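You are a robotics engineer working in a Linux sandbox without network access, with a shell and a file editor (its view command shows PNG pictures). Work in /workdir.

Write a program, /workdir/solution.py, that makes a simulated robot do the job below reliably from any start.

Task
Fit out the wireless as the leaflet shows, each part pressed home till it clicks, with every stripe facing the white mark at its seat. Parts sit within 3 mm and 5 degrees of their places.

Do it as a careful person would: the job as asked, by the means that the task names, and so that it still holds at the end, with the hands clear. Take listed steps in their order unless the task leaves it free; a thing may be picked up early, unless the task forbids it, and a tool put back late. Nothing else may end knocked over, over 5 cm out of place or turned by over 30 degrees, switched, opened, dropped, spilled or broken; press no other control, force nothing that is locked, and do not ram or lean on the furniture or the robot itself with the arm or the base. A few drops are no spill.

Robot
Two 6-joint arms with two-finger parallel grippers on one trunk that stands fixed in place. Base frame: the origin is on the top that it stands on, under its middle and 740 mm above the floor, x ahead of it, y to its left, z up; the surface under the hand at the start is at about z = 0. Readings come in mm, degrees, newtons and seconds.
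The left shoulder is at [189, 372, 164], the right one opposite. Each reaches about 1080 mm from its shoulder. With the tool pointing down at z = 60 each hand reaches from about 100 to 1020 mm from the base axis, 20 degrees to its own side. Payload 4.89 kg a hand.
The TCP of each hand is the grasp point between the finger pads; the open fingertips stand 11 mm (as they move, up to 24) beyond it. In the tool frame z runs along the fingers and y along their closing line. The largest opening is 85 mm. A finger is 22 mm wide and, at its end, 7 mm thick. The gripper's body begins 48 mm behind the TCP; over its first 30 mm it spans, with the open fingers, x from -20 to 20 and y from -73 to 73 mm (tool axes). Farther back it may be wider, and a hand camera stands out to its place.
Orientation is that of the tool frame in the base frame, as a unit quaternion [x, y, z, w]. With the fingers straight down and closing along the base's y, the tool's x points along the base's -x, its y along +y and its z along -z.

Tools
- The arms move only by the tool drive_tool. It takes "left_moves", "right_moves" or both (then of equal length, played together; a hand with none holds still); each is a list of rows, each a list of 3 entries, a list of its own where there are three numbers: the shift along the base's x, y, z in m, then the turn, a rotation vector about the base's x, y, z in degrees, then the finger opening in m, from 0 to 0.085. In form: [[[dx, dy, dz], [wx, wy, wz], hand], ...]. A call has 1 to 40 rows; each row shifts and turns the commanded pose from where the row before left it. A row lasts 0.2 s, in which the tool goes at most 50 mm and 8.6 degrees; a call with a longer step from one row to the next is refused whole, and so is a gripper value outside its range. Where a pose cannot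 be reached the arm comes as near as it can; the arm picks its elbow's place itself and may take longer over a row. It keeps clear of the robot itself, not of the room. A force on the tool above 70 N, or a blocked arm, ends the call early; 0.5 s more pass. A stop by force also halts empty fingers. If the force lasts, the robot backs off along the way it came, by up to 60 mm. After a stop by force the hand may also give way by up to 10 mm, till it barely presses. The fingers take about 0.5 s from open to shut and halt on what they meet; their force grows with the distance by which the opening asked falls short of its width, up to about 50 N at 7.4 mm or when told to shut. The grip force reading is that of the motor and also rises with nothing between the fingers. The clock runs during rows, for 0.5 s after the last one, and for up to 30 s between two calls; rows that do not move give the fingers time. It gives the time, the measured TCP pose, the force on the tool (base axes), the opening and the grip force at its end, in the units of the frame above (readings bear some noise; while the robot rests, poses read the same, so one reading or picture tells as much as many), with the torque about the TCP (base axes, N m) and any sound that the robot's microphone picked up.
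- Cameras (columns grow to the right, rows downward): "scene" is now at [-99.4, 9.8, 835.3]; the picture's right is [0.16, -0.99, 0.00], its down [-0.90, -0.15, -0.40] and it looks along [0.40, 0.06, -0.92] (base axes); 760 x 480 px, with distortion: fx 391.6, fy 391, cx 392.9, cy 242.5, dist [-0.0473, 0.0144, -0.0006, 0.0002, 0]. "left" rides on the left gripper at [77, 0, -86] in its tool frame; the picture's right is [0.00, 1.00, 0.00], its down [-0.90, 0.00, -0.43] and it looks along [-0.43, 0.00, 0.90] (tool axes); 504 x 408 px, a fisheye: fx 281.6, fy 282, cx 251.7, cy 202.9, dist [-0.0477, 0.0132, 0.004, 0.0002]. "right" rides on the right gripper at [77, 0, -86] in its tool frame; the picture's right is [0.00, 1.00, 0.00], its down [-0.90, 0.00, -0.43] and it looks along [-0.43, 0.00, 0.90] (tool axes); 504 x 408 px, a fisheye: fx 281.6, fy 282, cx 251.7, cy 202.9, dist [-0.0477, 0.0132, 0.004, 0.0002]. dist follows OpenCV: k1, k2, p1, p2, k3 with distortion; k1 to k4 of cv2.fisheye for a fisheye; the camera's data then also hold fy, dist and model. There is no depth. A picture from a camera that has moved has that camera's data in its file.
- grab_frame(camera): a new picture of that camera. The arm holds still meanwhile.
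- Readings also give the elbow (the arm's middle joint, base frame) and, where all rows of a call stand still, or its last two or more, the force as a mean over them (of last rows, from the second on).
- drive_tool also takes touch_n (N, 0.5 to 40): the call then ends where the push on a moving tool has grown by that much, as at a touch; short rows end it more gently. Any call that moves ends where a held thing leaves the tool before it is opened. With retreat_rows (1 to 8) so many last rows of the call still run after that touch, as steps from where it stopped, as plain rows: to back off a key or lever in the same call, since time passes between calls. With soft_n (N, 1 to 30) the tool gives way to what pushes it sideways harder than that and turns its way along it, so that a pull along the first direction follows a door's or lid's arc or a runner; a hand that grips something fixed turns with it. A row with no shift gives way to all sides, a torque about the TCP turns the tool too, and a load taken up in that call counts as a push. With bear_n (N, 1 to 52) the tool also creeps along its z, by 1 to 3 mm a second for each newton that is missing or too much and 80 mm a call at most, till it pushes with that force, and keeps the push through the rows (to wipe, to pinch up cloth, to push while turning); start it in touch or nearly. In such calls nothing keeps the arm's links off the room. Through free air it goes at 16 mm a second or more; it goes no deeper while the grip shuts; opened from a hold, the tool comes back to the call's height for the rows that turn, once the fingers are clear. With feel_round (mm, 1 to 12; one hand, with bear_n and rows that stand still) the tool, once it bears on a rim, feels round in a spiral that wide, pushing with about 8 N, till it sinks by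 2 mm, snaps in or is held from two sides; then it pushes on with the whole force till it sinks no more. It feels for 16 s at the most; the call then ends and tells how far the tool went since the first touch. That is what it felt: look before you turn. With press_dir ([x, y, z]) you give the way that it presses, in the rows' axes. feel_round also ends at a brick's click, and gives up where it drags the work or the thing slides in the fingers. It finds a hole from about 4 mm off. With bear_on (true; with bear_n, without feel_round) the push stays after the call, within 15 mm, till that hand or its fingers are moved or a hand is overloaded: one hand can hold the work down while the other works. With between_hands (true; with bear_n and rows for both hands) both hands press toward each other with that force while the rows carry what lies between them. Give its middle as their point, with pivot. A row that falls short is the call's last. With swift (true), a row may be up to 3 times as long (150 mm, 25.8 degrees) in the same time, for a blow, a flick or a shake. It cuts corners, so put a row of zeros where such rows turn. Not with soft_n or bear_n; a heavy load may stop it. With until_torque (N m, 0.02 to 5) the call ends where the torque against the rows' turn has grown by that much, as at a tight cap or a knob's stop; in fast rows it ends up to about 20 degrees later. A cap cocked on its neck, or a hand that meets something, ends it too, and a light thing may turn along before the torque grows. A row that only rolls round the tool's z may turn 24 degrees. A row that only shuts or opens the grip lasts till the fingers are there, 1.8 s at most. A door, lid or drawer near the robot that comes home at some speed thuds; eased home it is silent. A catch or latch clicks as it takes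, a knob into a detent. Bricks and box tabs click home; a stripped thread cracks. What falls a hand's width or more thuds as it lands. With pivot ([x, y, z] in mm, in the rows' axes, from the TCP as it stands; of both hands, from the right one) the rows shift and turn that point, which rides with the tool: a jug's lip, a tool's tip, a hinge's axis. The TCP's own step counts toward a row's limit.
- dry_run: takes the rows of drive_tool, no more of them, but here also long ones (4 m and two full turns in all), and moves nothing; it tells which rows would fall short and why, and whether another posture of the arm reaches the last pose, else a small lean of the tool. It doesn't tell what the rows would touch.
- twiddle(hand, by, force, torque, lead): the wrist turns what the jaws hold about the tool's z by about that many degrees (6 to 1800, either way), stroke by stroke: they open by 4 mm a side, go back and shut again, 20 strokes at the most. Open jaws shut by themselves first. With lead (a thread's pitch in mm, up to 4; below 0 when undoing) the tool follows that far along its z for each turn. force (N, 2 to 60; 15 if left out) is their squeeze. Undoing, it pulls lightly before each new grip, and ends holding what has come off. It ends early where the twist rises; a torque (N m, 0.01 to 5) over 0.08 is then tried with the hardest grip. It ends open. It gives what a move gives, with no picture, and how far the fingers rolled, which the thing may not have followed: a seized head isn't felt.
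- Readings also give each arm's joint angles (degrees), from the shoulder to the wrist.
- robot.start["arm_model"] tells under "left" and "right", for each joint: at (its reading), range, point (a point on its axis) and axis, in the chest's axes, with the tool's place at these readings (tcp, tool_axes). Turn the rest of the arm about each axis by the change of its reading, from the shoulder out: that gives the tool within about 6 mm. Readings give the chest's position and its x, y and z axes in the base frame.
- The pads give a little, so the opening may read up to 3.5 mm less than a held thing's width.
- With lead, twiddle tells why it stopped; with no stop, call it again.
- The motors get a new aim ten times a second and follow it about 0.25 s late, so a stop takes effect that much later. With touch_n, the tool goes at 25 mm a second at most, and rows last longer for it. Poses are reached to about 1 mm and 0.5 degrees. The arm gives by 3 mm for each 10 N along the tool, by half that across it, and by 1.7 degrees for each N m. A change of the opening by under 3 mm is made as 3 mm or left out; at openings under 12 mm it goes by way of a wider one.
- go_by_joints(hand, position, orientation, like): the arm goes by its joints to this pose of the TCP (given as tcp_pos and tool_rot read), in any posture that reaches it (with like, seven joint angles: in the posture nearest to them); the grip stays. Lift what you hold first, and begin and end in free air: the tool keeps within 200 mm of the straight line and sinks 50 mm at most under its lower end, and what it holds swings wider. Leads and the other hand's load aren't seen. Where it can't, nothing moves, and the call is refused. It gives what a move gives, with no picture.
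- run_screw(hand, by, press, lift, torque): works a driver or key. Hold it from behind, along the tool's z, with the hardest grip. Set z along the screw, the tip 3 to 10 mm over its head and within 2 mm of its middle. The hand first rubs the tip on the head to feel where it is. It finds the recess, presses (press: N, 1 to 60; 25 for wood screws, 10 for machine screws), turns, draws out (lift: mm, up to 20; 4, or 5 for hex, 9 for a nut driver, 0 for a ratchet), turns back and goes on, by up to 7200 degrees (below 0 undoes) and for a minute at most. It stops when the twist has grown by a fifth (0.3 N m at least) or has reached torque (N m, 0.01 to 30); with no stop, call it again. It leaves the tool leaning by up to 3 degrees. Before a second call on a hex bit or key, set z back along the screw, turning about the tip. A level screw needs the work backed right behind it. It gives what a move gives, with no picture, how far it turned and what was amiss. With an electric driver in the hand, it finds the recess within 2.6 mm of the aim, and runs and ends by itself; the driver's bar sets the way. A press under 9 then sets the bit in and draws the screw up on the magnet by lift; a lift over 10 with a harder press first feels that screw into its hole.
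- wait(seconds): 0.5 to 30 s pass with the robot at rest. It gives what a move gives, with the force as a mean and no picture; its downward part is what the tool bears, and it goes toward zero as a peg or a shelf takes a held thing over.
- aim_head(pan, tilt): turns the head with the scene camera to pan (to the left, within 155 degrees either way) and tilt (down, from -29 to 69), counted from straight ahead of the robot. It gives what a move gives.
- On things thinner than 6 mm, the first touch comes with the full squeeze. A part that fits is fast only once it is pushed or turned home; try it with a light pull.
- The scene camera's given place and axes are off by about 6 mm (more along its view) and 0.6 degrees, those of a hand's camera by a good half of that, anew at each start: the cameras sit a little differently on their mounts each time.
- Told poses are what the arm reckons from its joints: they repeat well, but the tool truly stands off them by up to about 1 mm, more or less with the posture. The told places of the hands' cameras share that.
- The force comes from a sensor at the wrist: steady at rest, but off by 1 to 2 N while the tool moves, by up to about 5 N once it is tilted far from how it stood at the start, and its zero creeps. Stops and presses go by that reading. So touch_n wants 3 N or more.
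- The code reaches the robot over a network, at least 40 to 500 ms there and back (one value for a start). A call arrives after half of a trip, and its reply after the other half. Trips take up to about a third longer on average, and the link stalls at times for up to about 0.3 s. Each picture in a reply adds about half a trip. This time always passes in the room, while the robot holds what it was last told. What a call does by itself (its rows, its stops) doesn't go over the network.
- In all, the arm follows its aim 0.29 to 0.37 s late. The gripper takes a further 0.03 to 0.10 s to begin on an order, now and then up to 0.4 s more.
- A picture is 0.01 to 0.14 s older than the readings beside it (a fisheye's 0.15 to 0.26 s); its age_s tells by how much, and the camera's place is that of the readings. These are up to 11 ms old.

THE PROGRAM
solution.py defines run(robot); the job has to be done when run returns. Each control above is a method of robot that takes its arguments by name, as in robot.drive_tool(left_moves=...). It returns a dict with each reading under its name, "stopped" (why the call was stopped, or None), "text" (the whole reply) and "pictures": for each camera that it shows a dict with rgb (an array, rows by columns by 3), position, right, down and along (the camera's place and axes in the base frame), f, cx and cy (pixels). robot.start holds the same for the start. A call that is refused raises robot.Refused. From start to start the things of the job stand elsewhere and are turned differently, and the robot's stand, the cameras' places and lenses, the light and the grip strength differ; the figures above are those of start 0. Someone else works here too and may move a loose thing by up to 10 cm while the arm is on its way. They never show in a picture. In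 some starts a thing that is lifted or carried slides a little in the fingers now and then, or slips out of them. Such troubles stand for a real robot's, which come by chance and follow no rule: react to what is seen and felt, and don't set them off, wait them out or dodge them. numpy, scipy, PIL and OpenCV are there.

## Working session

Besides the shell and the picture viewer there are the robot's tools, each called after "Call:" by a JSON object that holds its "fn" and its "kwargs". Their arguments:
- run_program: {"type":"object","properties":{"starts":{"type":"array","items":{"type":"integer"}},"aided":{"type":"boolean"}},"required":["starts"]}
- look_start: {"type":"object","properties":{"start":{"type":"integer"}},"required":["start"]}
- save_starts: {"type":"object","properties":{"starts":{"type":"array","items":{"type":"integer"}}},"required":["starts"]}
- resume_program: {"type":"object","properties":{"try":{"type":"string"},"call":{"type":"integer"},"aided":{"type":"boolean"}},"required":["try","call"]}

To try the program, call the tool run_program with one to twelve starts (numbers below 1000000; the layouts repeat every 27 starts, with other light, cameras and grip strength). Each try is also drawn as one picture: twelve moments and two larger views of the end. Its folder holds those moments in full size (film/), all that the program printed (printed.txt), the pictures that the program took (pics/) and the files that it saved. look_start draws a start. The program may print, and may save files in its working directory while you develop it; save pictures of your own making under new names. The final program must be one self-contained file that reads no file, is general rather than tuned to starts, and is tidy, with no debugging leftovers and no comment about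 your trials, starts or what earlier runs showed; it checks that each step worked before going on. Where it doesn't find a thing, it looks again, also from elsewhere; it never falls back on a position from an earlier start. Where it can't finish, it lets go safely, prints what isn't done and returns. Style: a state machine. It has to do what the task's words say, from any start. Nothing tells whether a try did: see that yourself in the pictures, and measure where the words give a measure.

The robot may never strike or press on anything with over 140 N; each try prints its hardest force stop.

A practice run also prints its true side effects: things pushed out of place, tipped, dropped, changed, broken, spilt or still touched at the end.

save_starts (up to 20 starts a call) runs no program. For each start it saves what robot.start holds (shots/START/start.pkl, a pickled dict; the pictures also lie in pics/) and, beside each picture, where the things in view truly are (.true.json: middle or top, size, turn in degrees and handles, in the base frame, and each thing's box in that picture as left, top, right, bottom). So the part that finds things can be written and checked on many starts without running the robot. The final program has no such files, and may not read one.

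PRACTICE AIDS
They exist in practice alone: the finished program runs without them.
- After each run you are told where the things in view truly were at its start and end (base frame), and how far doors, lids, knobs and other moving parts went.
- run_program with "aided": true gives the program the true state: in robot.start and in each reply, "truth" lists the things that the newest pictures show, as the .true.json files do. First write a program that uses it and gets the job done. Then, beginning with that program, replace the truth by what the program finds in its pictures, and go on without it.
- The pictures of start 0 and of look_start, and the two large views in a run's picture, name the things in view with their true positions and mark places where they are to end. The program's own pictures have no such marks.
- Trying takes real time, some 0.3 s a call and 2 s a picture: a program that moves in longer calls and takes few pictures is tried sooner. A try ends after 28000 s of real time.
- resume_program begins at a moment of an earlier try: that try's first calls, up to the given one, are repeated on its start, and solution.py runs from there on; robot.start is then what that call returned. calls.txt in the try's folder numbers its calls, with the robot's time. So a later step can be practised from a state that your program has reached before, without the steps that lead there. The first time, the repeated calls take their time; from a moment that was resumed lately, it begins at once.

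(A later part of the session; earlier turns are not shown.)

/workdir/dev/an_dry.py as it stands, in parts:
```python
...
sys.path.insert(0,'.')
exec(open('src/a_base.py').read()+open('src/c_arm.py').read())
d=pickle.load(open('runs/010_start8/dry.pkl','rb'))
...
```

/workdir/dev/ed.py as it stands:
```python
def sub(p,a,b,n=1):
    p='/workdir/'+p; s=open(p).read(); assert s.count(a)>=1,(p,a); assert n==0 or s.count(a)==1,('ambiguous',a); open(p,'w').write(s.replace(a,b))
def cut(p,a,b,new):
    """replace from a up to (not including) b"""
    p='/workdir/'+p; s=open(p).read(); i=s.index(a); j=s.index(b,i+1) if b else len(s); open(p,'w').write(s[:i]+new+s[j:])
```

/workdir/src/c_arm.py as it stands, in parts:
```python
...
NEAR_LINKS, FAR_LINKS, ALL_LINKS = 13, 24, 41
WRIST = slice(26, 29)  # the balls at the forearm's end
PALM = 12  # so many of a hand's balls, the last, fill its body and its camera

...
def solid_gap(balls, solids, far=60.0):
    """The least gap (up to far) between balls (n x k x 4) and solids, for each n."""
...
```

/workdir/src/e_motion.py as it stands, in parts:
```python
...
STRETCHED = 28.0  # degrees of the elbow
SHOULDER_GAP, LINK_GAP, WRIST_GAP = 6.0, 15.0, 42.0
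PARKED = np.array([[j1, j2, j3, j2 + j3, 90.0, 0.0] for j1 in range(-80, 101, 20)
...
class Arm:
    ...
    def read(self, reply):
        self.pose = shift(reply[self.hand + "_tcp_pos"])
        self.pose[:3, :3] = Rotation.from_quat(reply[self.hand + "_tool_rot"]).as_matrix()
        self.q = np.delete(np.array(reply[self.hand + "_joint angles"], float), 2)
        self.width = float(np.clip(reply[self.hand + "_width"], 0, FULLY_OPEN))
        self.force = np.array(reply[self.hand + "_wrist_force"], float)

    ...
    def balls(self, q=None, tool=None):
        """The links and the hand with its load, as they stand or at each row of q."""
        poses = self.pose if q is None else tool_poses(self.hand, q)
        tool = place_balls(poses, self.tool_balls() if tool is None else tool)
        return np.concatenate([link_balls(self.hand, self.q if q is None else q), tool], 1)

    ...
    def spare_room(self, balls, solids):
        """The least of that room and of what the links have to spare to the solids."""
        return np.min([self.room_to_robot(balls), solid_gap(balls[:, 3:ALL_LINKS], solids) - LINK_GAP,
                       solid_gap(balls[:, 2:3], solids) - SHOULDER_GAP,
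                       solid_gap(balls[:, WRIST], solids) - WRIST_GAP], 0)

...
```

```bash
cd /workdir && python3 - <<'E'
exec(open('/workdir/dev/ed.py').read())
sub('src/c_arm.py','''WRIST = slice(26, 29)  # the balls at the forearm's end
''','''FOREARM_BALLS = slice(17, 29)
''')
sub('src/e_motion.py','SHOULDER_GAP, LINK_GAP, WRIST_GAP = 6.0, 15.0, 42.0','SHOULDER_GAP, LINK_GAP, FOREARM_GAP = 6.0, 15.0, 40.0  # the forearm is stouter than its balls')
sub('src/e_motion.py','solid_gap(balls[:, WRIST], solids) - WRIST_GAP','solid_gap(balls[:, FOREARM_BALLS], solids) - FOREARM_GAP')
E
(python3 dev/mocktest.py "list(range(0,13))" 3 > /tmp/m0.txt 2>&1 &) ; sleep 5; python3 dev/mocktest.py "list(range(13,27))" 3 > /tmp/m1.txt 2>&1; while pgrep -f mocktest.py >/dev/null; do sleep 5; done; cat /tmp/m0.txt /tmp/m1.txt | sed "s/'[a-z ]*:pass_to_top:the [a-z ]* is not plainly seen in the hand',\?//g" | cut -c1-250
```

```text
0 t843 cpu41 [] [ ]
1 t848 cpu49 [] ['gold valve:lay_down', 'blue valve:pass_back']
2 t828 cpu39 [] []
3 t851 cpu47 [] []
4 t871 cpu67 [] ['red valve:pass_back x2', 'red valve:pass_back:the red valve is not plainly seen in the hand', 'blue valve:lay_down']
5 t789 cpu46 [] ['gold valve:lay_down']
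6 t1018 cpu59 [] ['red valve:pass_back',  'blue valve:pass_back',   ]
7 t1054 cpu48 [] ['knob:lay_down', 'dial:lay_down', 'can:lay_down', 'clear valve:lay_down',   ]
8 t862 cpu34 [] ['clear valve:pass_back x2', 'clear valve:pass_back:the clear valve is not plainly seen in the hand']
9 t893 cpu38 [] []
10 t844 cpu41 [] ['clear valve:pass_back']
11 t815 cpu32 [] []
12 t810 cpu27 [] []
{'plan_ahead': (169, 0.01, 0.0), 'next_step': (173, 0.0, 0.0), 'approach': (163, 1.01, 9.4), 'grasp': (163, 0.41, 8.3), 'pass_to_top': (136, 0.57, 18.9), 'measure': (125, 0.5, 17.2), 'come_over_seat': (164, 0.66, 7.5), 'lower': (156, 0.0, 2.0), 'pres
13 t803 cpu39 [] [ ]
14 t855 cpu40 [] ['can:pass_to_top:the can is not plainly seen in the hand x2']
15 t831 cpu39 [] []
16 t922 cpu46 [] ['red valve:pass_back', ]
17 t877 cpu34 [] ['red valve:pass_back x2', 'red valve:pass_back:the red valve is not plainly seen in the hand']
18 t829 cpu32 [] ['clear valve:pass_back x2', 'clear valve:pass_back:the clear valve is not plainly seen in the hand']
19 t832 cpu42 [] ['red valve:pass_back']
20 t991 cpu58 [] [ 'blue valve:pass_back', 'clear valve:pass_back']
21 t797 cpu34 [] []
22 t868 cpu44 [] ['clear valve:pass_back']
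23 t769 cpu33 [] []
24 t826 cpu45 [] ['red valve:lay_down']
25 t803 cpu34 [] []
26 t852 cpu33 [] []
{'plan_ahead': (182, 0.01, 0.0), 'next_step': (182, 0.0, 0.0), 'approach': (169, 0.8, 9.0), 'grasp': (169, 0.26, 8.3), 'pass_to_top': (142, 0.64, 19.4), 'measure': (135, 0.62, 17.5), 'come_over_seat': (177, 0.67, 7.5), 'lower': (168, 0.0, 2.0), 'pres
```

```bash
cd /workdir && ls && ls dev
```

```text
__pycache__
build.py
dev
final_037.py
mont.py
pics
runs
shots
solution.py
src
start0
v
an_dry.py
an_dry2.py
calib.pkl
camx.py
canfit.py
cl.py
clearset.py
coils.py
collect1.py
dropstudy.py
ds.py
ed.py
exp_base.py
exp_dry3.py
fallenset.py
findset.py
force_drop.txt
force_flip.txt
force_free.txt
force_old.txt
force_recover.txt
force_setdown.txt
force_wrist.txt
fuzz.py
harness.py
herr.py
holdset.pkl
holdset.py
kin0.py
mock.py
mocktest.py
mockturn.py
odd.py
poses.pkl
refall.py
resurvey.py
rl.py
show.py
slides.py
snap.py
stripe_set.py
summ.py
t1.py
t2.py
world.py
yerr.py
```

```bash
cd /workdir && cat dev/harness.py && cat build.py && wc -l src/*
```

```text
# ================= development harness (not part of the final program)
import pickle, time, resource, os
_look = Body.look
LOG, SNAPS = [], []
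TRUTH = {}
def _state(): return getattr(Job, 'now', '')
def look(self, arm):
    reply = self.robot.grab_frame(camera=arm.hand); picture = reply["pictures"][arm.hand]
    balls = np.concatenate([each.balls(tool=hand_balls(each.width))[0] for each in self.arms])
    job = Job.me; hold = job.hold
    LOG.append(dict(hand=arm.hand, state=_state(), step=job.step and job.step.kind.name, picture={k: v for k, v in picture.items() if k != 'rgb'}, balls=balls.astype(np.float32),
                    tools={a.hand: a.pose.copy() for a in self.arms}, correction=arm.camera.correction.copy(), truth=reply.get('truth'), case=job.bench.case,
                    hold=hold and (hold.arm.hand, hold.kind.name, hold.pose.copy()), part=job.part and job.part.pose))
    Job.truth = reply.get('truth') or []
    view = View(arm.camera, picture, balls); view.n = len(LOG) - 1
    return view
Body.look = look
_rows = Body.run_rows
def run_rows(self, arm, steps, rest=2, **o):
    real = self.robot.drive_tool
    def drive(**k):
        r = real(**k); Job.t = r['time']
        press = [l for l in r['text'].splitlines() if 'hardest press' in l]
        if press and press != getattr(Job, 'press_line', None): Job.press_line = press; print('   PRESS', press[0][-6:], r['time'], np.round(r['left_joint angles']), np.round(r['right_joint angles']))
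        if r.get('heard') and 'snap' not in str(r['heard']): print('   HEARD', r['heard'], r['time'])
        if r['stopped'] and not {'touch_n', 'bear_n', 'until_torque'} & set(k): print('   STOP', r['stopped'][:160], r['time'])
        if 'short' in r['text']:
            print('   SHORT', [l for l in r['text'].splitlines() if 'short' in l][0][:300], np.round(r['left_joint angles']), np.round(r['right_joint angles']), r['left_tcp_pos'], r['right_tcp_pos'])
        if 'feel_round' in k or 'until_torque' in k: print('   TEXT', r['stopped'], [l for l in r['text'].splitlines() if not l.startswith(('left_', 'right_', 'chest', 'head', 'time'))])
        return r
    class R: drive_tool = staticmethod(drive)
    keep, self.robot = self.robot, R
    try: return _rows(self, arm, steps, rest, **o)
    finally: self.robot = keep
Body.run_rows = run_rows
def _wrap(name):
    f = getattr(Job, name)
    def g(self):
        Job.now = name
        if name == 'next_step' or VERBOSE: print(f'[{getattr(Job, "t", 0):.0f}s cpu{time.process_time():.0f} #{len(LOG)}] {name}', (self.to_do[0].kind.name if self.to_do else '') if name == 'next_step' else '')
        if name == 'recover':
            b = self.bench
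            SNAPS.append(dict(n=len(LOG), case=b.case, room=(b.right, b.left, b.back), edges=b.edges, fixtures=[b.fixtures.get(t) for t in (LEAFLET, COFFER, *RACKS)],
                              parts=[(p.kind.name, p.pose, p.seat, p.mouth_known) for p in b.parts], part=self.part and b.parts.index(self.part), why=str(self.trouble),
                              arms=[(a.pose, a.q, a.width, a.opening, a.load, list(a.shunned), a.caution, a.stop) for a in self.body.arms],
                              hold=self.hold and (self.hold.arm.hand, self.hold.pose, self.hold.width, self.hold.from_top)))
        out = f(self)
        if name == 'inspect' or (name == 'come_over_seat' and VERBOSE):
            ts = [t for t in Job.truth if self.step.kind.name.split()[0] in t['name'] and 'tilt' in t and 'rack' not in t['name']]
            cs = [t for t in Job.truth if 'case' in t['name']]
            if ts and cs and name == 'inspect':
                C = upright([*cs[0]['centre'][:2], 0], cs[0]['yaw']); t = min(ts, key=lambda t: np.linalg.norm(transform(inverse(C), t['centre'])[:2] - self.step.foot[:2]))
                print('   TRUTH', np.round(transform(inverse(C), t['centre']) - self.step.foot - Z * self.step.kind.length / 2, 1), 'yaw', wrap(t['yaw'] - cs[0]['yaw']), 'tilt', t['tilt'])
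        return out
    g.__name__ = name
    setattr(Job, name, g)
VERBOSE = True
for _n in ('start survey plan_ahead next_step search approach grasp find_in_hand pass_to_top pass_back measure lay_down set_down come_over_seat lower feel_round align centre_key turn_dial press tamp inspect recover finish').split(): _wrap(_n)
def run(robot):
    import sys, builtins
    np.set_printoptions(suppress=True, linewidth=200)
    out = open('trace.txt', 'w', buffering=1); real = builtins.print
    def pr(*a, **k):
        real(*a, **k, file=out)
        if str(a[0]).startswith('Not done'): real(str(a[0])[:110])
    globals()['print'] = pr
    Job.me = job = Job(robot)
    ST = int(os.getcwd().split('start')[-1]) if 'start' in os.getcwd() else -1; print('cwd', os.getcwd())
    if os.path.exists('/workdir/dev/force.py'): exec(open('/workdir/dev/force.py').read(), globals() | locals())
    elif ONLY: job.to_do = [STEPS[i] for i in ONLY]
    try: job.run()
    finally:
        pickle.dump(LOG, open('log.pkl', 'wb')); pickle.dump(SNAPS, open('snaps.pkl', 'wb'))
        real('end', getattr(Job, 't', 0), 'cpu', round(time.process_time()), 'MB', resource.getrusage(0).ru_maxrss // 1024)
"""build.py final | build.py dev [ONLY list]"""
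import glob,sys
text=''.join(open(p).read() for p in sorted(glob.glob('/workdir/src/*.py')))
if sys.argv[1]=='final': text=''.join(l for l in text.splitlines(True) if '# DEV' not in l)
else: text+='\nONLY = '+(sys.argv[2] if len(sys.argv)>2 else 'None')+'\n'+open('/workdir/dev/harness.py').read()
open('/workdir/solution.py','w').write(text.rstrip()+'\n')
   113 src/a_base.py
   200 src/c_arm.py
   130 src/d_camera.py
   379 src/e_motion.py
   114 src/f_sight.py
   100 src/g_case.py
   345 src/h_parts.py
   245 src/i_bench.py
    61 src/ia_fallen.py
   225 src/j_grips.py
   158 src/k_lookout.py
   225 src/l_hands.py
   593 src/m_job.py
  2888 total
```

```bash
cd /workdir && python3 build.py final && cat solution.py | sed -n 1,700p
```

```text
"""Fit out the wireless: five valves, two coils, two cans, the dial and two knobs.

The program is a state machine (class Job). It surveys the bench with the hand cameras and
then takes the parts in the leaflet's order. One hand picks a lying part up and passes it
to the other, which holds it by its top. The free hand's camera measures how the part and
its stripe sit in that grip. The part is lowered into its seat by feel and pressed till it
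is heard to click. All lengths are in mm, all angles in degrees.
"""
import contextlib
import copy
import heapq
import itertools
from dataclasses import dataclass, replace
from functools import cached_property, lru_cache, partial

import cv2
import numpy as np
from scipy.optimize import least_squares
from scipy.sparse.csgraph import dijkstra
from scipy.spatial.transform import Rotation

HANDS = ("left", "right")
X, Y, Z = np.eye(3)


# ---------------------------------------------------------------- poses

def unit(v):
    v = np.asarray(v, float)
    return v / (np.linalg.norm(v, axis=-1, keepdims=True) + 1e-12)


def heading(angle):
    """The level direction at this angle from x."""
    a = np.radians(angle)
    return np.stack([np.cos(a), np.sin(a), np.zeros_like(a)], -1)


def bearing(v):
    return np.degrees(np.arctan2(v[..., 1], v[..., 0]))


def wrap(angle):
    return (angle + 180.0) % 360.0 - 180.0


def angle_between(a, b):
    return np.degrees(np.arccos(np.clip(np.sum(unit(a) * unit(b), -1), -1, 1)))


def shift(v):
    pose = np.eye(4)
    pose[:3, 3] = v
    return pose


def turn(rotvec):
    pose = np.eye(4)
    pose[:3, :3] = cv2.Rodrigues(np.radians(np.asarray(rotvec, float)))[0]
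    return pose


def spins(angles):
    return np.array([turn(Z * angle) for angle in angles])


def frame(origin, z, x=None):
    """The pose at origin with this z axis, and with its x axis as near to x as can be."""
    z = unit(z)
    if x is None:
        x = X if abs(z[0]) < 0.8 else Y
    y = unit(np.cross(z, x))
    pose = shift(origin)
    pose[:3, :3] = np.stack([np.cross(y, z), y, z], 1)
    return pose


def upright(origin, yaw):
    return frame(origin, Z, heading(yaw))


def inverse(pose):
    return np.linalg.inv(pose)


def transform(pose, points):
    return np.asarray(points, float) @ pose[:3, :3].T + pose[:3, 3]


def difference(a, b):
    """Shift and rotation vector, in base axes, that lead from pose a to pose b."""
    rotvec = Rotation.from_matrix(b[:3, :3] @ a[:3, :3].T).as_rotvec(degrees=True)
    return b[:3, 3] - a[:3, 3], rotvec


def between(a, b, count):
    """Evenly spaced poses after a, up to b."""
    step, rotvec = difference(a, b)
    poses = np.tile(a, (count, 1, 1))
    for pose, share in zip(poses, np.arange(1, count + 1) / count):
        pose[:3, :3] = turn(rotvec * share)[:3, :3] @ a[:3, :3]
        pose[:3, 3] += step * share
    return poses


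def grid(xs, ys, z=0.0):
    """Points on a level grid: a row for each y, a column for each x."""
    return np.stack(np.meshgrid(xs, ys, [z]), -1)[:, :, 0].astype(float)


def leaning(lean, sides):
    """Lines of sight that lean from straight down, so as to look from each of the sides."""
    return -Z * np.cos(np.radians(lean)) - heading(np.asarray(sides, float)) * np.sin(np.radians(lean))


# ---------------------------------------------------------------- the robot's body

SHOULDER = np.array([60.0, -420.0, 164.0])  # of the right arm; the left is its mirror image
UPPER_ARM, FOREARM, WRIST_SIDE, WRIST_LINK, TOOL_LENGTH = 425.0, 392.0, 134.0, 100.0, 242.0
JOINT_LOW = np.array([-120.0, -70.0, 12.0, -60.0, 16.0, -172.0])
JOINT_HIGH = np.array([120.0, 95.0, 161.0, 230.0, 164.0, 172.0])
JOINT_TRAVEL = np.array([9.0, 10.0, 7.0, 4.0, 4.0, 1.6])  # mm that a degree moves the arm
FULLY_OPEN = 85.0


def mirror(hand, poses):
    flip = np.array([1.0, -1.0 if hand == "left" else 1.0, 1.0, 1.0])
    return poses * flip[:, None] * flip


def arm_chain(q):
    """Joint places, the sideways axis and the tool poses of a right arm at angles q (n x 6)."""
    j1, j2, j3, j4, j5, j6 = np.radians(q).T[..., None]
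    out = np.cos(j1) * X + np.sin(j1) * Y
    side = np.cos(j1) * Y - np.sin(j1) * X
    pitch = j2 + j3 - j4
    link = np.cos(pitch) * out - np.sin(pitch) * Z
    elbow = SHOULDER + UPPER_ARM * (np.sin(j2) * out + np.cos(j2) * Z)
    wrist = elbow + FOREARM * (np.sin(j2 + j3) * out + np.cos(j2 + j3) * Z)
    centre = wrist + WRIST_SIDE * side + WRIST_LINK * link
    z = np.cos(j5) * side - np.sin(j5) * (np.sin(pitch) * out + np.cos(pitch) * Z)
    x = -np.cos(j6) * link - np.sin(j6) * np.cross(z, link)
    poses = np.tile(np.eye(4), (len(q), 1, 1))
    poses[:, :3] = np.stack([x, np.cross(z, x), z, centre + TOOL_LENGTH * z], 2)
    return elbow, wrist, centre, side, poses


def tool_poses(hand, q):
    return mirror(hand, arm_chain(np.atleast_2d(q))[-1])


def joint_angles(hand, poses):
    """Elbow-up joint angles (n x 6) for tool poses; a row is NaN where there are none."""
    poses = mirror(hand, np.reshape(poses, (-1, 4, 4)))
    x, z = poses[:, :3, 0], poses[:, :3, 2]
    centre = poses[:, :3, 3] - TOOL_LENGTH * z - SHOULDER
    with np.errstate(invalid="ignore"):
        reach = np.sqrt(centre[:, 0] ** 2 + centre[:, 1] ** 2 - WRIST_SIDE ** 2)
        j1 = np.radians(wrap(bearing(centre))) - np.arctan2(WRIST_SIDE, reach)
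        out = heading(np.degrees(j1))
        side = np.cross(Z, out)
        j5 = np.arccos(np.sum(z * side, 1))
        pitch = np.arctan2(-np.sum(z * out, 1), -z[:, 2])
        link = np.cos(pitch)[:, None] * out - np.sin(pitch)[:, None] * Z
        j6 = np.arctan2(-np.sum(x * np.cross(z, link), 1), -np.sum(x * link, 1))
        far, high = reach - WRIST_LINK * np.cos(pitch), centre[:, 2] + WRIST_LINK * np.sin(pitch)
        j3 = np.arccos((far ** 2 + high ** 2 - UPPER_ARM ** 2 - FOREARM ** 2) / (2 * UPPER_ARM * FOREARM))
        j2 = np.arctan2(far, high) - np.arctan2(FOREARM * np.sin(j3), UPPER_ARM + FOREARM * np.cos(j3))
    q = np.degrees(np.stack([j1, j2, j3, j2 + j3 - pitch, j5, j6], 1))
    q[~(np.all((q >= JOINT_LOW) & (q <= JOINT_HIGH), 1) & (reach > 40))] = np.nan
    return q


def beads(a, b, count, radius):
    """Balls (x, y, z, radius) in a row from a to b."""
    share = np.linspace(0, 1, count)[:, None]
    centres = np.asarray(a, float)[..., None, :] * (1 - share) + np.asarray(b, float)[..., None, :] * share
    return np.concatenate([centres, np.full(centres.shape[:-1] + (1,), radius)], -1)


def link_balls(hand, q):
    """Balls that fill the arm's links (n x k x 4); the first NEAR_LINKS end at the elbow."""
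    elbow, wrist, centre, side, poses = arm_chain(np.atleast_2d(q))
    z = poses[:, :3, 2]
    balls = np.concatenate([
        beads(SHOULDER + 60 * side, SHOULDER + 158 * side, 3, 62),
        beads(SHOULDER + 138 * side, elbow + 138 * side, 10, 53),
        beads(elbow + 27 * side, elbow + 162 * side, 4, 60),
        beads(elbow + 7 * side, wrist + 7 * side, 10, 42),
        beads(wrist - 13 * side, wrist + (WRIST_SIDE + 8) * side, 5, 45),
        beads(wrist + WRIST_SIDE * side, centre, 4, 43),
        beads(centre - 26 * z, centre + 100 * z, 5, 44)], 1)
    return balls * [1, -1 if hand == "left" else 1, 1, 1]


NEAR_LINKS, FAR_LINKS, ALL_LINKS = 13, 24, 41
FOREARM_BALLS = slice(17, 29)
PALM = 12  # so many of a hand's balls, the last, fill its body and its camera


def fingertip(width):
    """How far the fingertips stand beyond the TCP at this opening."""
    return 11.0 + np.sqrt(57.15 ** 2 - (width / 2 - 4.9) ** 2) - 43.04


@lru_cache(200)
def hand_balls(width):
    """Balls that fill the gripper and its camera, in the tool frame."""
    tip, inner = fingertip(width), width / 2
    knuckle = np.array([0, inner + 25.7, tip - 51])
    finger = [beads([x, inner + 3.5, tip - 3.5], [x, inner + 3.5, tip - 34], 6, 3.5) for x in (-7.8, -2.6, 2.6, 7.8)]
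    for x in (-3.5, 3.5):
        finger.append(beads([x, inner + 8, tip - 11], [x, inner + 8, tip - 32], 4, 5.6))
        finger.append(beads([x, inner + 13, tip - 39], knuckle + 2 * x * X, 3, 6.5))
        finger.append(beads(knuckle + 2 * x * X, [2 * x, 62, -88], 5, 10.0))
        finger.append(beads([3 * x, inner + 10, tip - 46], [3 * x, 13, -75], 4, 8.0))
    finger = np.concatenate(finger)
    body = [beads([0, -28, -70], [0, 28, -70], 3, 22.0), beads([0, -45, -92], [0, 45, -92], 2, 20.0),
            beads([0, 0, -104], [0, 0, -135], 2, 42.0), beads([42, 0, -135], [78, 0, -105], 3, 16.0),
            beads([80, 0, -96], [80, 0, -96], 1, 23.0), beads([-40, 0, -128], [-40, 0, -128], 1, 18.0)]
    return np.concatenate([finger, finger * [1, -1, 1, 1]] + body)


def place_balls(poses, balls):
    """Balls given in a frame, for each pose of that frame (n x k x 4)."""
    poses = np.reshape(poses, (-1, 4, 4))
    centres = balls[:, :3] @ poses[:, :3, :3].transpose(0, 2, 1) + poses[:, None, :3, 3]
    return np.concatenate([centres, np.broadcast_to(balls[:, 3:], centres.shape[:2] + (1,))], 2)


def bounds(balls):
    return (balls[..., :3] - balls[..., 3:]).min(-2), (balls[..., :3] + balls[..., 3:]).max(-2)


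def near_balls(balls, others, far):
    """Those of the balls (n x k x 4) that come near the others in any of the n arrangements."""
    low, high = bounds(others)
    reach = balls[..., 3:] + far
    near = (balls[..., :3] > low[:, None] - reach) & (balls[..., :3] < high[:, None] + reach)
    return balls[:, near.all(2).any(0)]


def ball_gap(a, b, far=60.0):
    """The least gap (up to far) between two sets of balls (n x k x 4; n may be 1), for each n."""
    count = max(len(a), len(b))
    a, b = near_balls(a, b, far), near_balls(b, a, far)
    gap = np.full(count, far)
    if a.size and b.size:
        a, b = (np.broadcast_to(c.astype(np.float32), (count,) + c.shape[1:]) for c in (a, b))
        size = max(1, 500000 // (a.shape[1] * b.shape[1]))
        for i in range(0, count, size):
            p, q = a[i:i + size], b[i:i + size]
            square = (np.sum(p[..., :3] ** 2, 2)[..., None] + np.sum(q[..., :3] ** 2, 2)[:, None]
                      - 2 * p[..., :3] @ q[..., :3].transpose(0, 2, 1))
            gap[i:i + size] = (np.sqrt(np.abs(square)) - p[..., 3:] - q[:, None, :, 3]).min((1, 2))
    return np.minimum(gap, far)


@dataclass
class Solid:
    """A box, or a cylinder along z, about the origin of its pose."""
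    pose: np.ndarray
    half: tuple
    round: bool = False

    def distance(self, points):
        p = np.abs((points - self.pose[:3, 3]) @ self.pose[:3, :3])
        if self.round:
            p = np.stack([np.hypot(p[..., 0], p[..., 1]), p[..., 2]], -1) - self.half[1:]
        else:
            p = p - self.half
        return np.linalg.norm(np.maximum(p, 0), axis=-1) + np.minimum(p.max(-1), 0)

    def hides(self, eye, points):
        """Whether the box stands between the eye and the points."""
        start = (points - self.pose[:3, 3]) @ self.pose[:3, :3]
        way = (eye - points) @ self.pose[:3, :3] + 1e-9
        middle, spread = -start / way, np.abs(self.half / way)
        enter, leave = (middle - spread).max(-1), (middle + spread).min(-1)
        return (enter < leave) & (leave > 0) & (enter < 1)


def box(pose, centre, size):
    return Solid(pose @ shift(centre), tuple(np.array(size) / 2))


def cylinder(pose, low, high, radius):
    return Solid(pose @ shift(Z * (low + high) / 2), (radius, radius, (high - low) / 2), True)


def solid_gap(balls, solids, far=60.0):
    """The least gap (up to far) between balls (n x k x 4) and solids, for each n."""
    gap = np.full(len(balls), far)
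    low, high = bounds(balls)
    for solid in solids:
        centre, extent = solid.pose[:3, 3], np.abs(solid.pose[:3, :3]) @ solid.half
        near = np.all((low < centre + extent + far) & (high > centre - extent - far), 1)
        if near.any():
            gaps = solid.distance(balls[near, :, :3]) - balls[near, :, 3]
            gap[near] = np.minimum(gap[near], gaps.min(1))
    return gap


def column(hand):
    foot = shift([SHOULDER[0], SHOULDER[1] * (-1 if hand == "left" else 1), 0])
    return [cylinder(foot, 0, 100, 76), cylinder(foot, 0, 240, 62)]


MAST = [cylinder(np.eye(4), 0, 30, 40), cylinder(frame([10, 0, 0], [-0.23, 0, 1]), 0, 880, 25),
        box(np.eye(4), [-125, 0, 850], [130, 100, 110])]
TRUNK = column("left") + column("right") + MAST
COLUMN_BALLS = np.concatenate([beads([60, y, 25], [60, y, 190], 7, 60) for y in (-420, 420)]
                              + [beads([15, 0, 30], [-60, 0, 400], 9, 38)])


# ---------------------------------------------------------------- cameras

def picture_pose(picture):
    return frame(picture["position"], picture["along"], picture["right"])


class Camera:
    """The fisheye on a hand. Its true seat is the told one times a correction."""

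    CLEAR_SIGHT = unit([0.0, -0.25, 1.0])  # the middle of what the fingers leave free

    def __init__(self, picture, tool):
        self.focal = np.array([picture["f"], picture["fy"]])
        self.centre = np.array([picture["cx"], picture["cy"]])
        self.dist = np.array(picture["dist"], float)
        self.shape = picture["rgb"].shape[:2]
        self.mount = inverse(tool) @ picture_pose(picture)
        self.correction = np.eye(4)
        self.line_of_sight = self.mount[:3, :3] @ self.CLEAR_SIGHT

    def stretch(self, angle):
        k, t = self.dist, angle * angle
        return 1 + t * (k[0] + t * (k[1] + t * (k[2] + t * k[3])))

    def pixels(self, local):
        across = np.hypot(local[..., 0], local[..., 1]) + 1e-9
        angle = np.minimum(np.arctan2(across, local[..., 2]), 1.7)
        return local[..., :2] * (angle * self.stretch(angle) / across)[..., None] * self.focal + self.centre

    def sees(self, pixels, border=3):
        """Whether the pixels lie in the picture, short of its black corners."""
        inside = np.all((pixels > border) & (pixels < np.array(self.shape[::-1]) - 1 - border), -1)
        return inside & (np.linalg.norm(pixels - self.centre, axis=-1) < 290 - border)

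    def would_show(self, pose, points, balls, masked):
        """Whether from this pose the points would show, past the balls and outside the masked pixels."""
        offset, centres = points - pose[:3, 3], balls[:, :3] - pose[:3, 3]
        pixels, along = self.pixels(offset @ pose[:3, :3]), unit(offset) @ centres.T
        hidden = (along > 0) & (np.sum(centres ** 2, 1) - along ** 2 < balls[:, 3] ** 2)
        return self.sees(pixels) & ~hidden.any(1) & (lookup(masked.view(np.uint8), pixels, cv2.INTER_NEAREST) == 0)

    def aims(self, target, distances, sights, yaws):
        """Tool poses that have the target in clear sight, along each of the lines of sight."""
        sight = frame(self.mount[:3, 3], self.line_of_sight, X)
        lines = np.array([frame(target - distance * unit(line), line) for distance in distances for line in sights])
        return (lines[:, None] @ spins(yaws) @ inverse(sight)).reshape(-1, 4, 4)


class View:
    """A picture, with the distance at which the robot blocks the sight at each pixel."""
< truncated lines 366-390 >
...> 0:
                size = self.camera.focal[0] * np.arcsin((balls[i, 3] + 1.5) / distance[i]) * 1.05 + 1
                cv2.circle(depth, pixels[i].round().astype(int).tolist(), int(size), int(distance[i]), -1)
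        return depth

    def shows(self, points, pixels=None):
        """Whether the points are in the picture and not behind the robot."""
        pixels = self.project(points) if pixels is None else pixels
        blocked = lookup(self.blocked, pixels, cv2.INTER_NEAREST)
        return self.camera.sees(pixels) & (blocked > np.linalg.norm(points - self.eye, axis=-1))

    @cached_property
    def grey(self):
        return np.log(self.rgb.mean(2, dtype=np.float32) + 20)

    @cached_property
    def colours(self):
        """Brightness, redness and blueness of each pixel, smoothed for finding edges."""
        return cv2.GaussianBlur(self.rgb @ np.float32([[0.25, 1, 0], [0.25, -1, -1], [0.25, 0, 1]]), (0, 0), 0.7)

    @cached_property
    def tones(self):
        """Log brightness, redness and blueness of each pixel, less those of the bench's wood near it."""
        tones = np.log(self.rgb + np.float32(6)) @ np.float32([[1 / 3, 1, 0], [1 / 3, -1, -1], [1 / 3, 0, 1]])
        bench = grid(np.arange(0, 680, 20), np.arange(-600, 600, 20))
        samples = lookup(tones, self.project(bench))[self.shows(bench)]
        samples = samples[np.all(np.abs(samples - WOOD_TONES) < [1.0, 0.14, 0.12], 1)]
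        usual = np.median(samples, 0) if len(samples) > 10 else WOOD_TONES
        wood, small = usual, cv2.resize(tones, None, fx=0.25, fy=0.25, interpolation=cv2.INTER_AREA)
        for limits, blur in (([1.0, 0.08, 0.11], 16), ([0.9, 0.055, 0.09], 9), ([0.8, 0.045, 0.08], 5)):
            mask = np.all(np.abs(small - wood) < limits, 2, keepdims=True).astype(np.float32)
            sums = cv2.GaussianBlur(np.concatenate([small * mask, mask], 2), (0, 0), blur)
            wood = (sums[..., :3] + 0.03 * wood) / (sums[..., 3:] + 0.03)
        glare = (self.rgb[..., :1] > 250) & (tones[..., 2:] < usual[2] + 0.1)  # wood too bright to tell its tones
        return (tones - cv2.resize(wood.astype(np.float32), tones.shape[1::-1])) * np.where(glare, np.float32(0.3), 1)

    def layer(self, colours):
        """How likely each pixel is to have one of the colours."""
        if colours not in self.layers:
            shares = colour_shares(self.tones)
            self.layers[colours] = sum(shares[name] for name in colours.split())
        return self.layers[colours]


WOOD_TONES = np.array([4.95, 0.2, -0.32])


def lookup(image, pixels, how=cv2.INTER_LINEAR):
    """The image's values at pixels of any shape."""
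    count = pixels.size // 2
    rows = np.zeros((count // 512 + 1, 512, 2), np.float32)
    rows.reshape(-1, 2)[:count] = pixels.reshape(-1, 2)
    values = cv2.remap(image, rows, None, how, borderMode=cv2.BORDER_REPLICATE)
    return values.reshape((-1,) + image.shape[2:])[:count].reshape(pixels.shape[:-1] + image.shape[2:])


# ---------------------------------------------------------------- moving

class Trouble(Exception):
    """A step did not work out."""


class Lost(Trouble):
    """A part is not where it was thought to be."""


class Shifted(Trouble):
    """A part does not sit in the hand as it was thought to."""


class NoWay(Trouble):
    """No free way leads to a pose; nothing has been run into."""


NO_BALLS = np.zeros((0, 4))
TRANSIT_GAP, ARMS_GAP = 25.0, 32.0
GIVE = 0.43  # mm that an arm gives for each newton of a downward push
HARDEST_PUSH = 52.0
CRAMPED = np.array([10, 10, 10, 10, 25, 6])  # degrees from the limits
STRETCHED = 28.0  # degrees of the elbow
SHOULDER_GAP, LINK_GAP, FOREARM_GAP = 6.0, 15.0, 40.0  # the forearm is stouter than its balls
PARKED = np.array([[j1, j2, j3, j2 + j3, 90.0, 0.0] for j1 in range(-80, 101, 20)
                   for j2 in (-25, -10, 5, 20) for j3 in (30, 50, 70, 90, 105) if 10 < j2 + j3 < 95])


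class Arm:
    """What is known of one arm: its readings, the opening it was told and what it holds."""

    def __init__(self, hand, start):
        self.hand, self.other = hand, None
        self.read(start)
        self.opening, self.load = FULLY_OPEN, NO_BALLS
        self.shunned = []  # postures that were tried in vain
        self.caution = 0.0  # added to the margins once the arm has fallen short
        self.stop = JOINT_LOW[0]  # how far the first joint can swing outward once all parts are seated
        self.camera = Camera(start["pictures"][hand], self.pose)
        self.side = 1 if hand == "left" else -1

    def read(self, reply):
        self.pose = shift(reply[self.hand + "_tcp_pos"])
        self.pose[:3, :3] = Rotation.from_quat(reply[self.hand + "_tool_rot"]).as_matrix()
        self.q = np.delete(np.array(reply[self.hand + "_joint angles"], float), 2)
        self.width = float(np.clip(reply[self.hand + "_width"], 0, FULLY_OPEN))
        self.force = np.array(reply[self.hand + "_wrist_force"], float)

    @property
    def roll(self):
        """How far the last joint is turned about the tool's z."""
        return -self.side * self.q[5]

    def tool_balls(self):
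        return np.concatenate([hand_balls(self.width), self.load])

    def balls(self, q=None, tool=None):
        """The links and the hand with its load, as they stand or at each row of q."""
        poses = self.pose if q is None else tool_poses(self.hand, q)
        tool = place_balls(poses, self.tool_balls() if tool is None else tool)
        return np.concatenate([link_balls(self.hand, self.q if q is None else q), tool], 1)

    def room_to_robot(self, balls):
        """Room beyond the margins that the links and the hand need to the robot's body."""
        links, tool, own = balls[:, :ALL_LINKS], balls[:, ALL_LINKS:], column(self.hand)
        return np.min([ball_gap(tool, links[:, :NEAR_LINKS]) - 25,
                       ball_gap(links[:, FAR_LINKS + 3:], links[:, :NEAR_LINKS - 3]) - 25,
                       solid_gap(links[:, FAR_LINKS:], own) - 28, solid_gap(tool, own) - 21,
                       solid_gap(balls, column(self.other.hand) + MAST) - 22], 0) - self.caution

    def spare_room(self, balls, solids):
        """The least of that room and of what the links have to spare to the solids."""
        return np.min([self.room_to_robot(balls), solid_gap(balls[:, 3:ALL_LINKS], solids) - LINK_GAP,
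                       solid_gap(balls[:, 2:3], solids) - SHOULDER_GAP,
                       solid_gap(balls[:, FOREARM_BALLS], solids) - FOREARM_GAP], 0)

    def find_stop(self, solids):
        """Notes how far outward the shoulder can swing before it meets one of the solids."""
        q = np.outer(np.arange(JOINT_LOW[0], 30), np.eye(6)[0])
        barred = solid_gap(link_balls(self.hand, q)[:, 2:3], solids) < SHOULDER_GAP + 2
        self.stop = q[barred, 0].max(initial=JOINT_LOW[0])

    def at_ease(self, q, spare=0.0):
        """Whether each posture is neither past the stop nor stretched out, with so much to spare."""
        return (q[..., 0] >= self.stop + spare) & (q[..., 2] > STRETCHED + spare)

    def travel_cost(self, q):
        """The length of the way to each posture, with extras for those near the joints' limits or not at ease."""
        cramped = np.maximum(CRAMPED - np.minimum(q - JOINT_LOW, JOINT_HIGH - q), 0).sum(-1)
        return np.linalg.norm((q - self.q) * JOINT_TRAVEL, axis=-1) + 25 * cramped + 2e4 * ~self.at_ease(q)

    def reach(self, poses, back=0.0):
        """Joint angles for the poses; NaN unless the hand can also draw back from them by so much."""
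        q = joint_angles(self.hand, poses)
        if back:
            q[~(np.abs(joint_angles(self.hand, poses @ shift(-Z * back)) - q).max(1) < 60)] = np.nan
        for posture in self.shunned:
            q[np.abs(q - posture)[:, :5].max(1) < 12] = np.nan
        return q

    def fits(self, q, solids, gap, tool=None):
        """Whether the arm has room at each posture, with this gap round its hand."""
        balls = self.balls(q, tool)
        roomy = (self.spare_room(balls, solids) > 0) & (solid_gap(balls[:, ALL_LINKS:], solids) > gap)
        return roomy & ~np.isnan(q[:, 0])


def first(count, items):
    return list(itertools.islice(items, count))


def in_order(costs, test, most=1500):
    """The indices that pass the test, the cheapest first; the test is given them in batches."""
    order = np.argsort(costs)[:min(most, np.isfinite(costs).sum())]
    for begin in range(0, len(order), 40):
        batch = order[begin:begin + 40]
        yield from batch[test(batch)]


def joint_line(a, b, step):
    count = max(1, int(np.ceil(np.linalg.norm((b - a) * JOINT_TRAVEL) / step)))
    return a + np.arange(1, count + 1)[:, None] / count * (b - a)


def pose_line(a, b, step=45.0):
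    move, rotvec = difference(a, b)
    return between(a, b, max(1, int(np.ceil(max(np.linalg.norm(move) / step, np.linalg.norm(rotvec) / 8)))))


def as_rows(start, poses):
    """Steps (shift, turn) that lead through the poses, each as long as a row may be."""
    steps, last = [], start
    for pose, following in zip(poses, list(poses[1:]) + [None]):
        if following is not None:
            move, rotvec = difference(last, following)
            if np.linalg.norm(move) < 45 and np.linalg.norm(rotvec) < 8:
                continue
        for part in pose_line(last, pose):
            steps.append(difference(last, part))
            last = part
    return steps


class Body:
    """The two arms: reads them, plans their ways past the things on the bench, and drives them."""

    def __init__(self, robot, bench):
        self.robot, self.bench = robot, bench
        self.left, self.right = self.arms = [Arm(hand, robot.start) for hand in HANDS]
        self.left.other, self.right.other = self.right, self.left
        self.rng = np.random.default_rng(0)
        self.stopped, self.heard = None, ""

    def run_rows(self, arm, steps, rest=2, **options):
        """Plays the steps, then rests. Returns whether they ran to their end."""
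        steps = list(steps) + [(np.zeros(3), np.zeros(3))] * rest
        rows = [[(move / 1000).tolist(), rotvec.tolist(), arm.opening / 1000] for move, rotvec in steps]
        for begin in range(0, len(rows), 40):
            reply = self.robot.drive_tool(**{arm.hand + "_moves": rows[begin:begin + 40]}, **options)
            for each in self.arms:
                each.read(reply)
            self.stopped = reply["stopped"]
            self.heard += str(reply.get("heard") or "")
            for each in self.arms:
                if len(each.load) and each.width < 8:
                    each.load = NO_BALLS
                    raise Trouble(f"a part slipped out of the {each.hand} hand")
            if self.stopped:
                return False
        return True

    def forget_shunned(self):
        self.left.shunned, self.right.shunned = [], []

    def clicked(self):
        return "snap" in self.heard or "click" in self.heard

    def follow(self, arm, poses, rest=2, **options):
        """Drives through the poses; anything that keeps the hand from the last is trouble."""
        if not self.run_rows(arm, as_rows(arm.pose, poses), rest, **options):
            arm.shunned.append(joint_angles(arm.hand, poses[-1])[0])
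            raise Trouble(f"the {arm.hand} arm was stopped: {self.stopped}")
        move, rotvec = difference(arm.pose, poses[-1])
        if np.linalg.norm(move) > 8 or np.linalg.norm(rotvec) > 4:
            arm.caution = min(arm.caution + 8, 24)
            raise NoWay(f"the {arm.hand} arm fell short")

    def glide(self, arm, goal, rest=2, **options):
        self.follow(arm, pose_line(arm.pose, goal), rest, **options)

    def settle(self, arm, goal):
        """Takes out what is left of the way to a pose."""
        move, rotvec = difference(arm.pose, goal)
        if np.linalg.norm(move) > 0.4 or np.linalg.norm(rotvec) > 0.25:
            self.glide(arm, goal)

    def feel(self, arm, goal, force):
        """Goes slowly toward a pose. Returns whether a touch ended the way."""
        return not self.run_rows(arm, as_rows(arm.pose, pose_line(arm.pose, goal, 20)), touch_n=force)

    def push_home(self, arm, free, most_way):
        """Pushes down harder and harder, yielding sideways, till a click. Free is the force read in free air.

        Returns whether it clicked; it gives up once the hand has sunk by most_way, or at the hardest push.
        """
        top = arm.pose[2, 3]
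        while not self.clicked() and arm.force[2] - free[2] < HARDEST_PUSH and top - arm.pose[2, 3] < most_way:
            step = np.append(np.clip(0.05 * (arm.force - free)[:2], -0.4, 0.4), -2.0)
            if not self.run_rows(arm, [(step, np.zeros(3))] * 2, rest=1):
                break
        self.ease_off(arm, free)
        return self.clicked()

    def ease_off(self, arm, free):
        """Raises the hand till it no longer pushes down."""
        self.run_rows(arm, [(Z * (GIVE * max(arm.force[2] - free[2], 0) + 0.4), np.zeros(3))], rest=2)

    def swivel(self, arm, axis, angle, step=4.0, **options):
        """Turns the hand about the upright through a point. Returns whether it got all the way."""
        turns = spins(np.linspace(0, angle, int(np.ceil(abs(angle) / step)) + 1))
        poses = shift(axis) @ turns @ shift(-axis) @ arm.pose
        return self.run_rows(arm, [difference(a, b) for a, b in zip(poses, poses[1:])], **options)

    def roll(self, arm, angle):
        """Rolls the hand to this angle of its last joint."""
        by = angle - arm.roll
        count = int(np.ceil(abs(by) / 20))
        if count and not self.run_rows(arm, [(np.zeros(3), arm.pose[:3, 2] * by / count)] * count, 3):
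            raise Trouble(f"the {arm.hand} hand was stopped: {self.stopped}")

    def set_opening(self, arm, opening):
        opening = float(np.clip(opening, 0, FULLY_OPEN))
        if abs(opening - arm.opening) > 0.5:
            arm.opening = opening
            self.run_rows(arm, [], rest=3)

    def look(self, arm):
        picture = self.robot.grab_frame(camera=arm.hand)["pictures"][arm.hand]
        balls = np.concatenate([each.balls(tool=hand_balls(each.width))[0] for each in self.arms])
        return View(arm.camera, picture, balls)

    def route(self, arm, goal, mind_other):
        """Joint angles along a free way to the goal's, or None. The margins are less only near a tight end."""
        solids, tool, other = self.bench.solids(), arm.tool_balls(), arm.other.balls()

        def gaps(q):
            balls = arm.balls(q, tool)
            return np.stack([arm.spare_room(balls, solids), solid_gap(balls[:, ALL_LINKS:], solids),
                             ball_gap(balls, other) if mind_other else np.full(len(q), 60.0)], 1)

        ends = np.array([arm.q, goal])
        at_ends, margins = gaps(ends) - 2, [0.0, TRANSIT_GAP, ARMS_GAP + arm.caution]
        for widening in (0.08, 0.0):
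            def free(q):
```

```bash
cd /workdir && ls dev/force.py 2>&1; python3 build.py dev && python3 -c "import ast;ast.parse(open('solution.py').read())"
```

```text
ls: cannot access 'dev/force.py': No such file or directory
```

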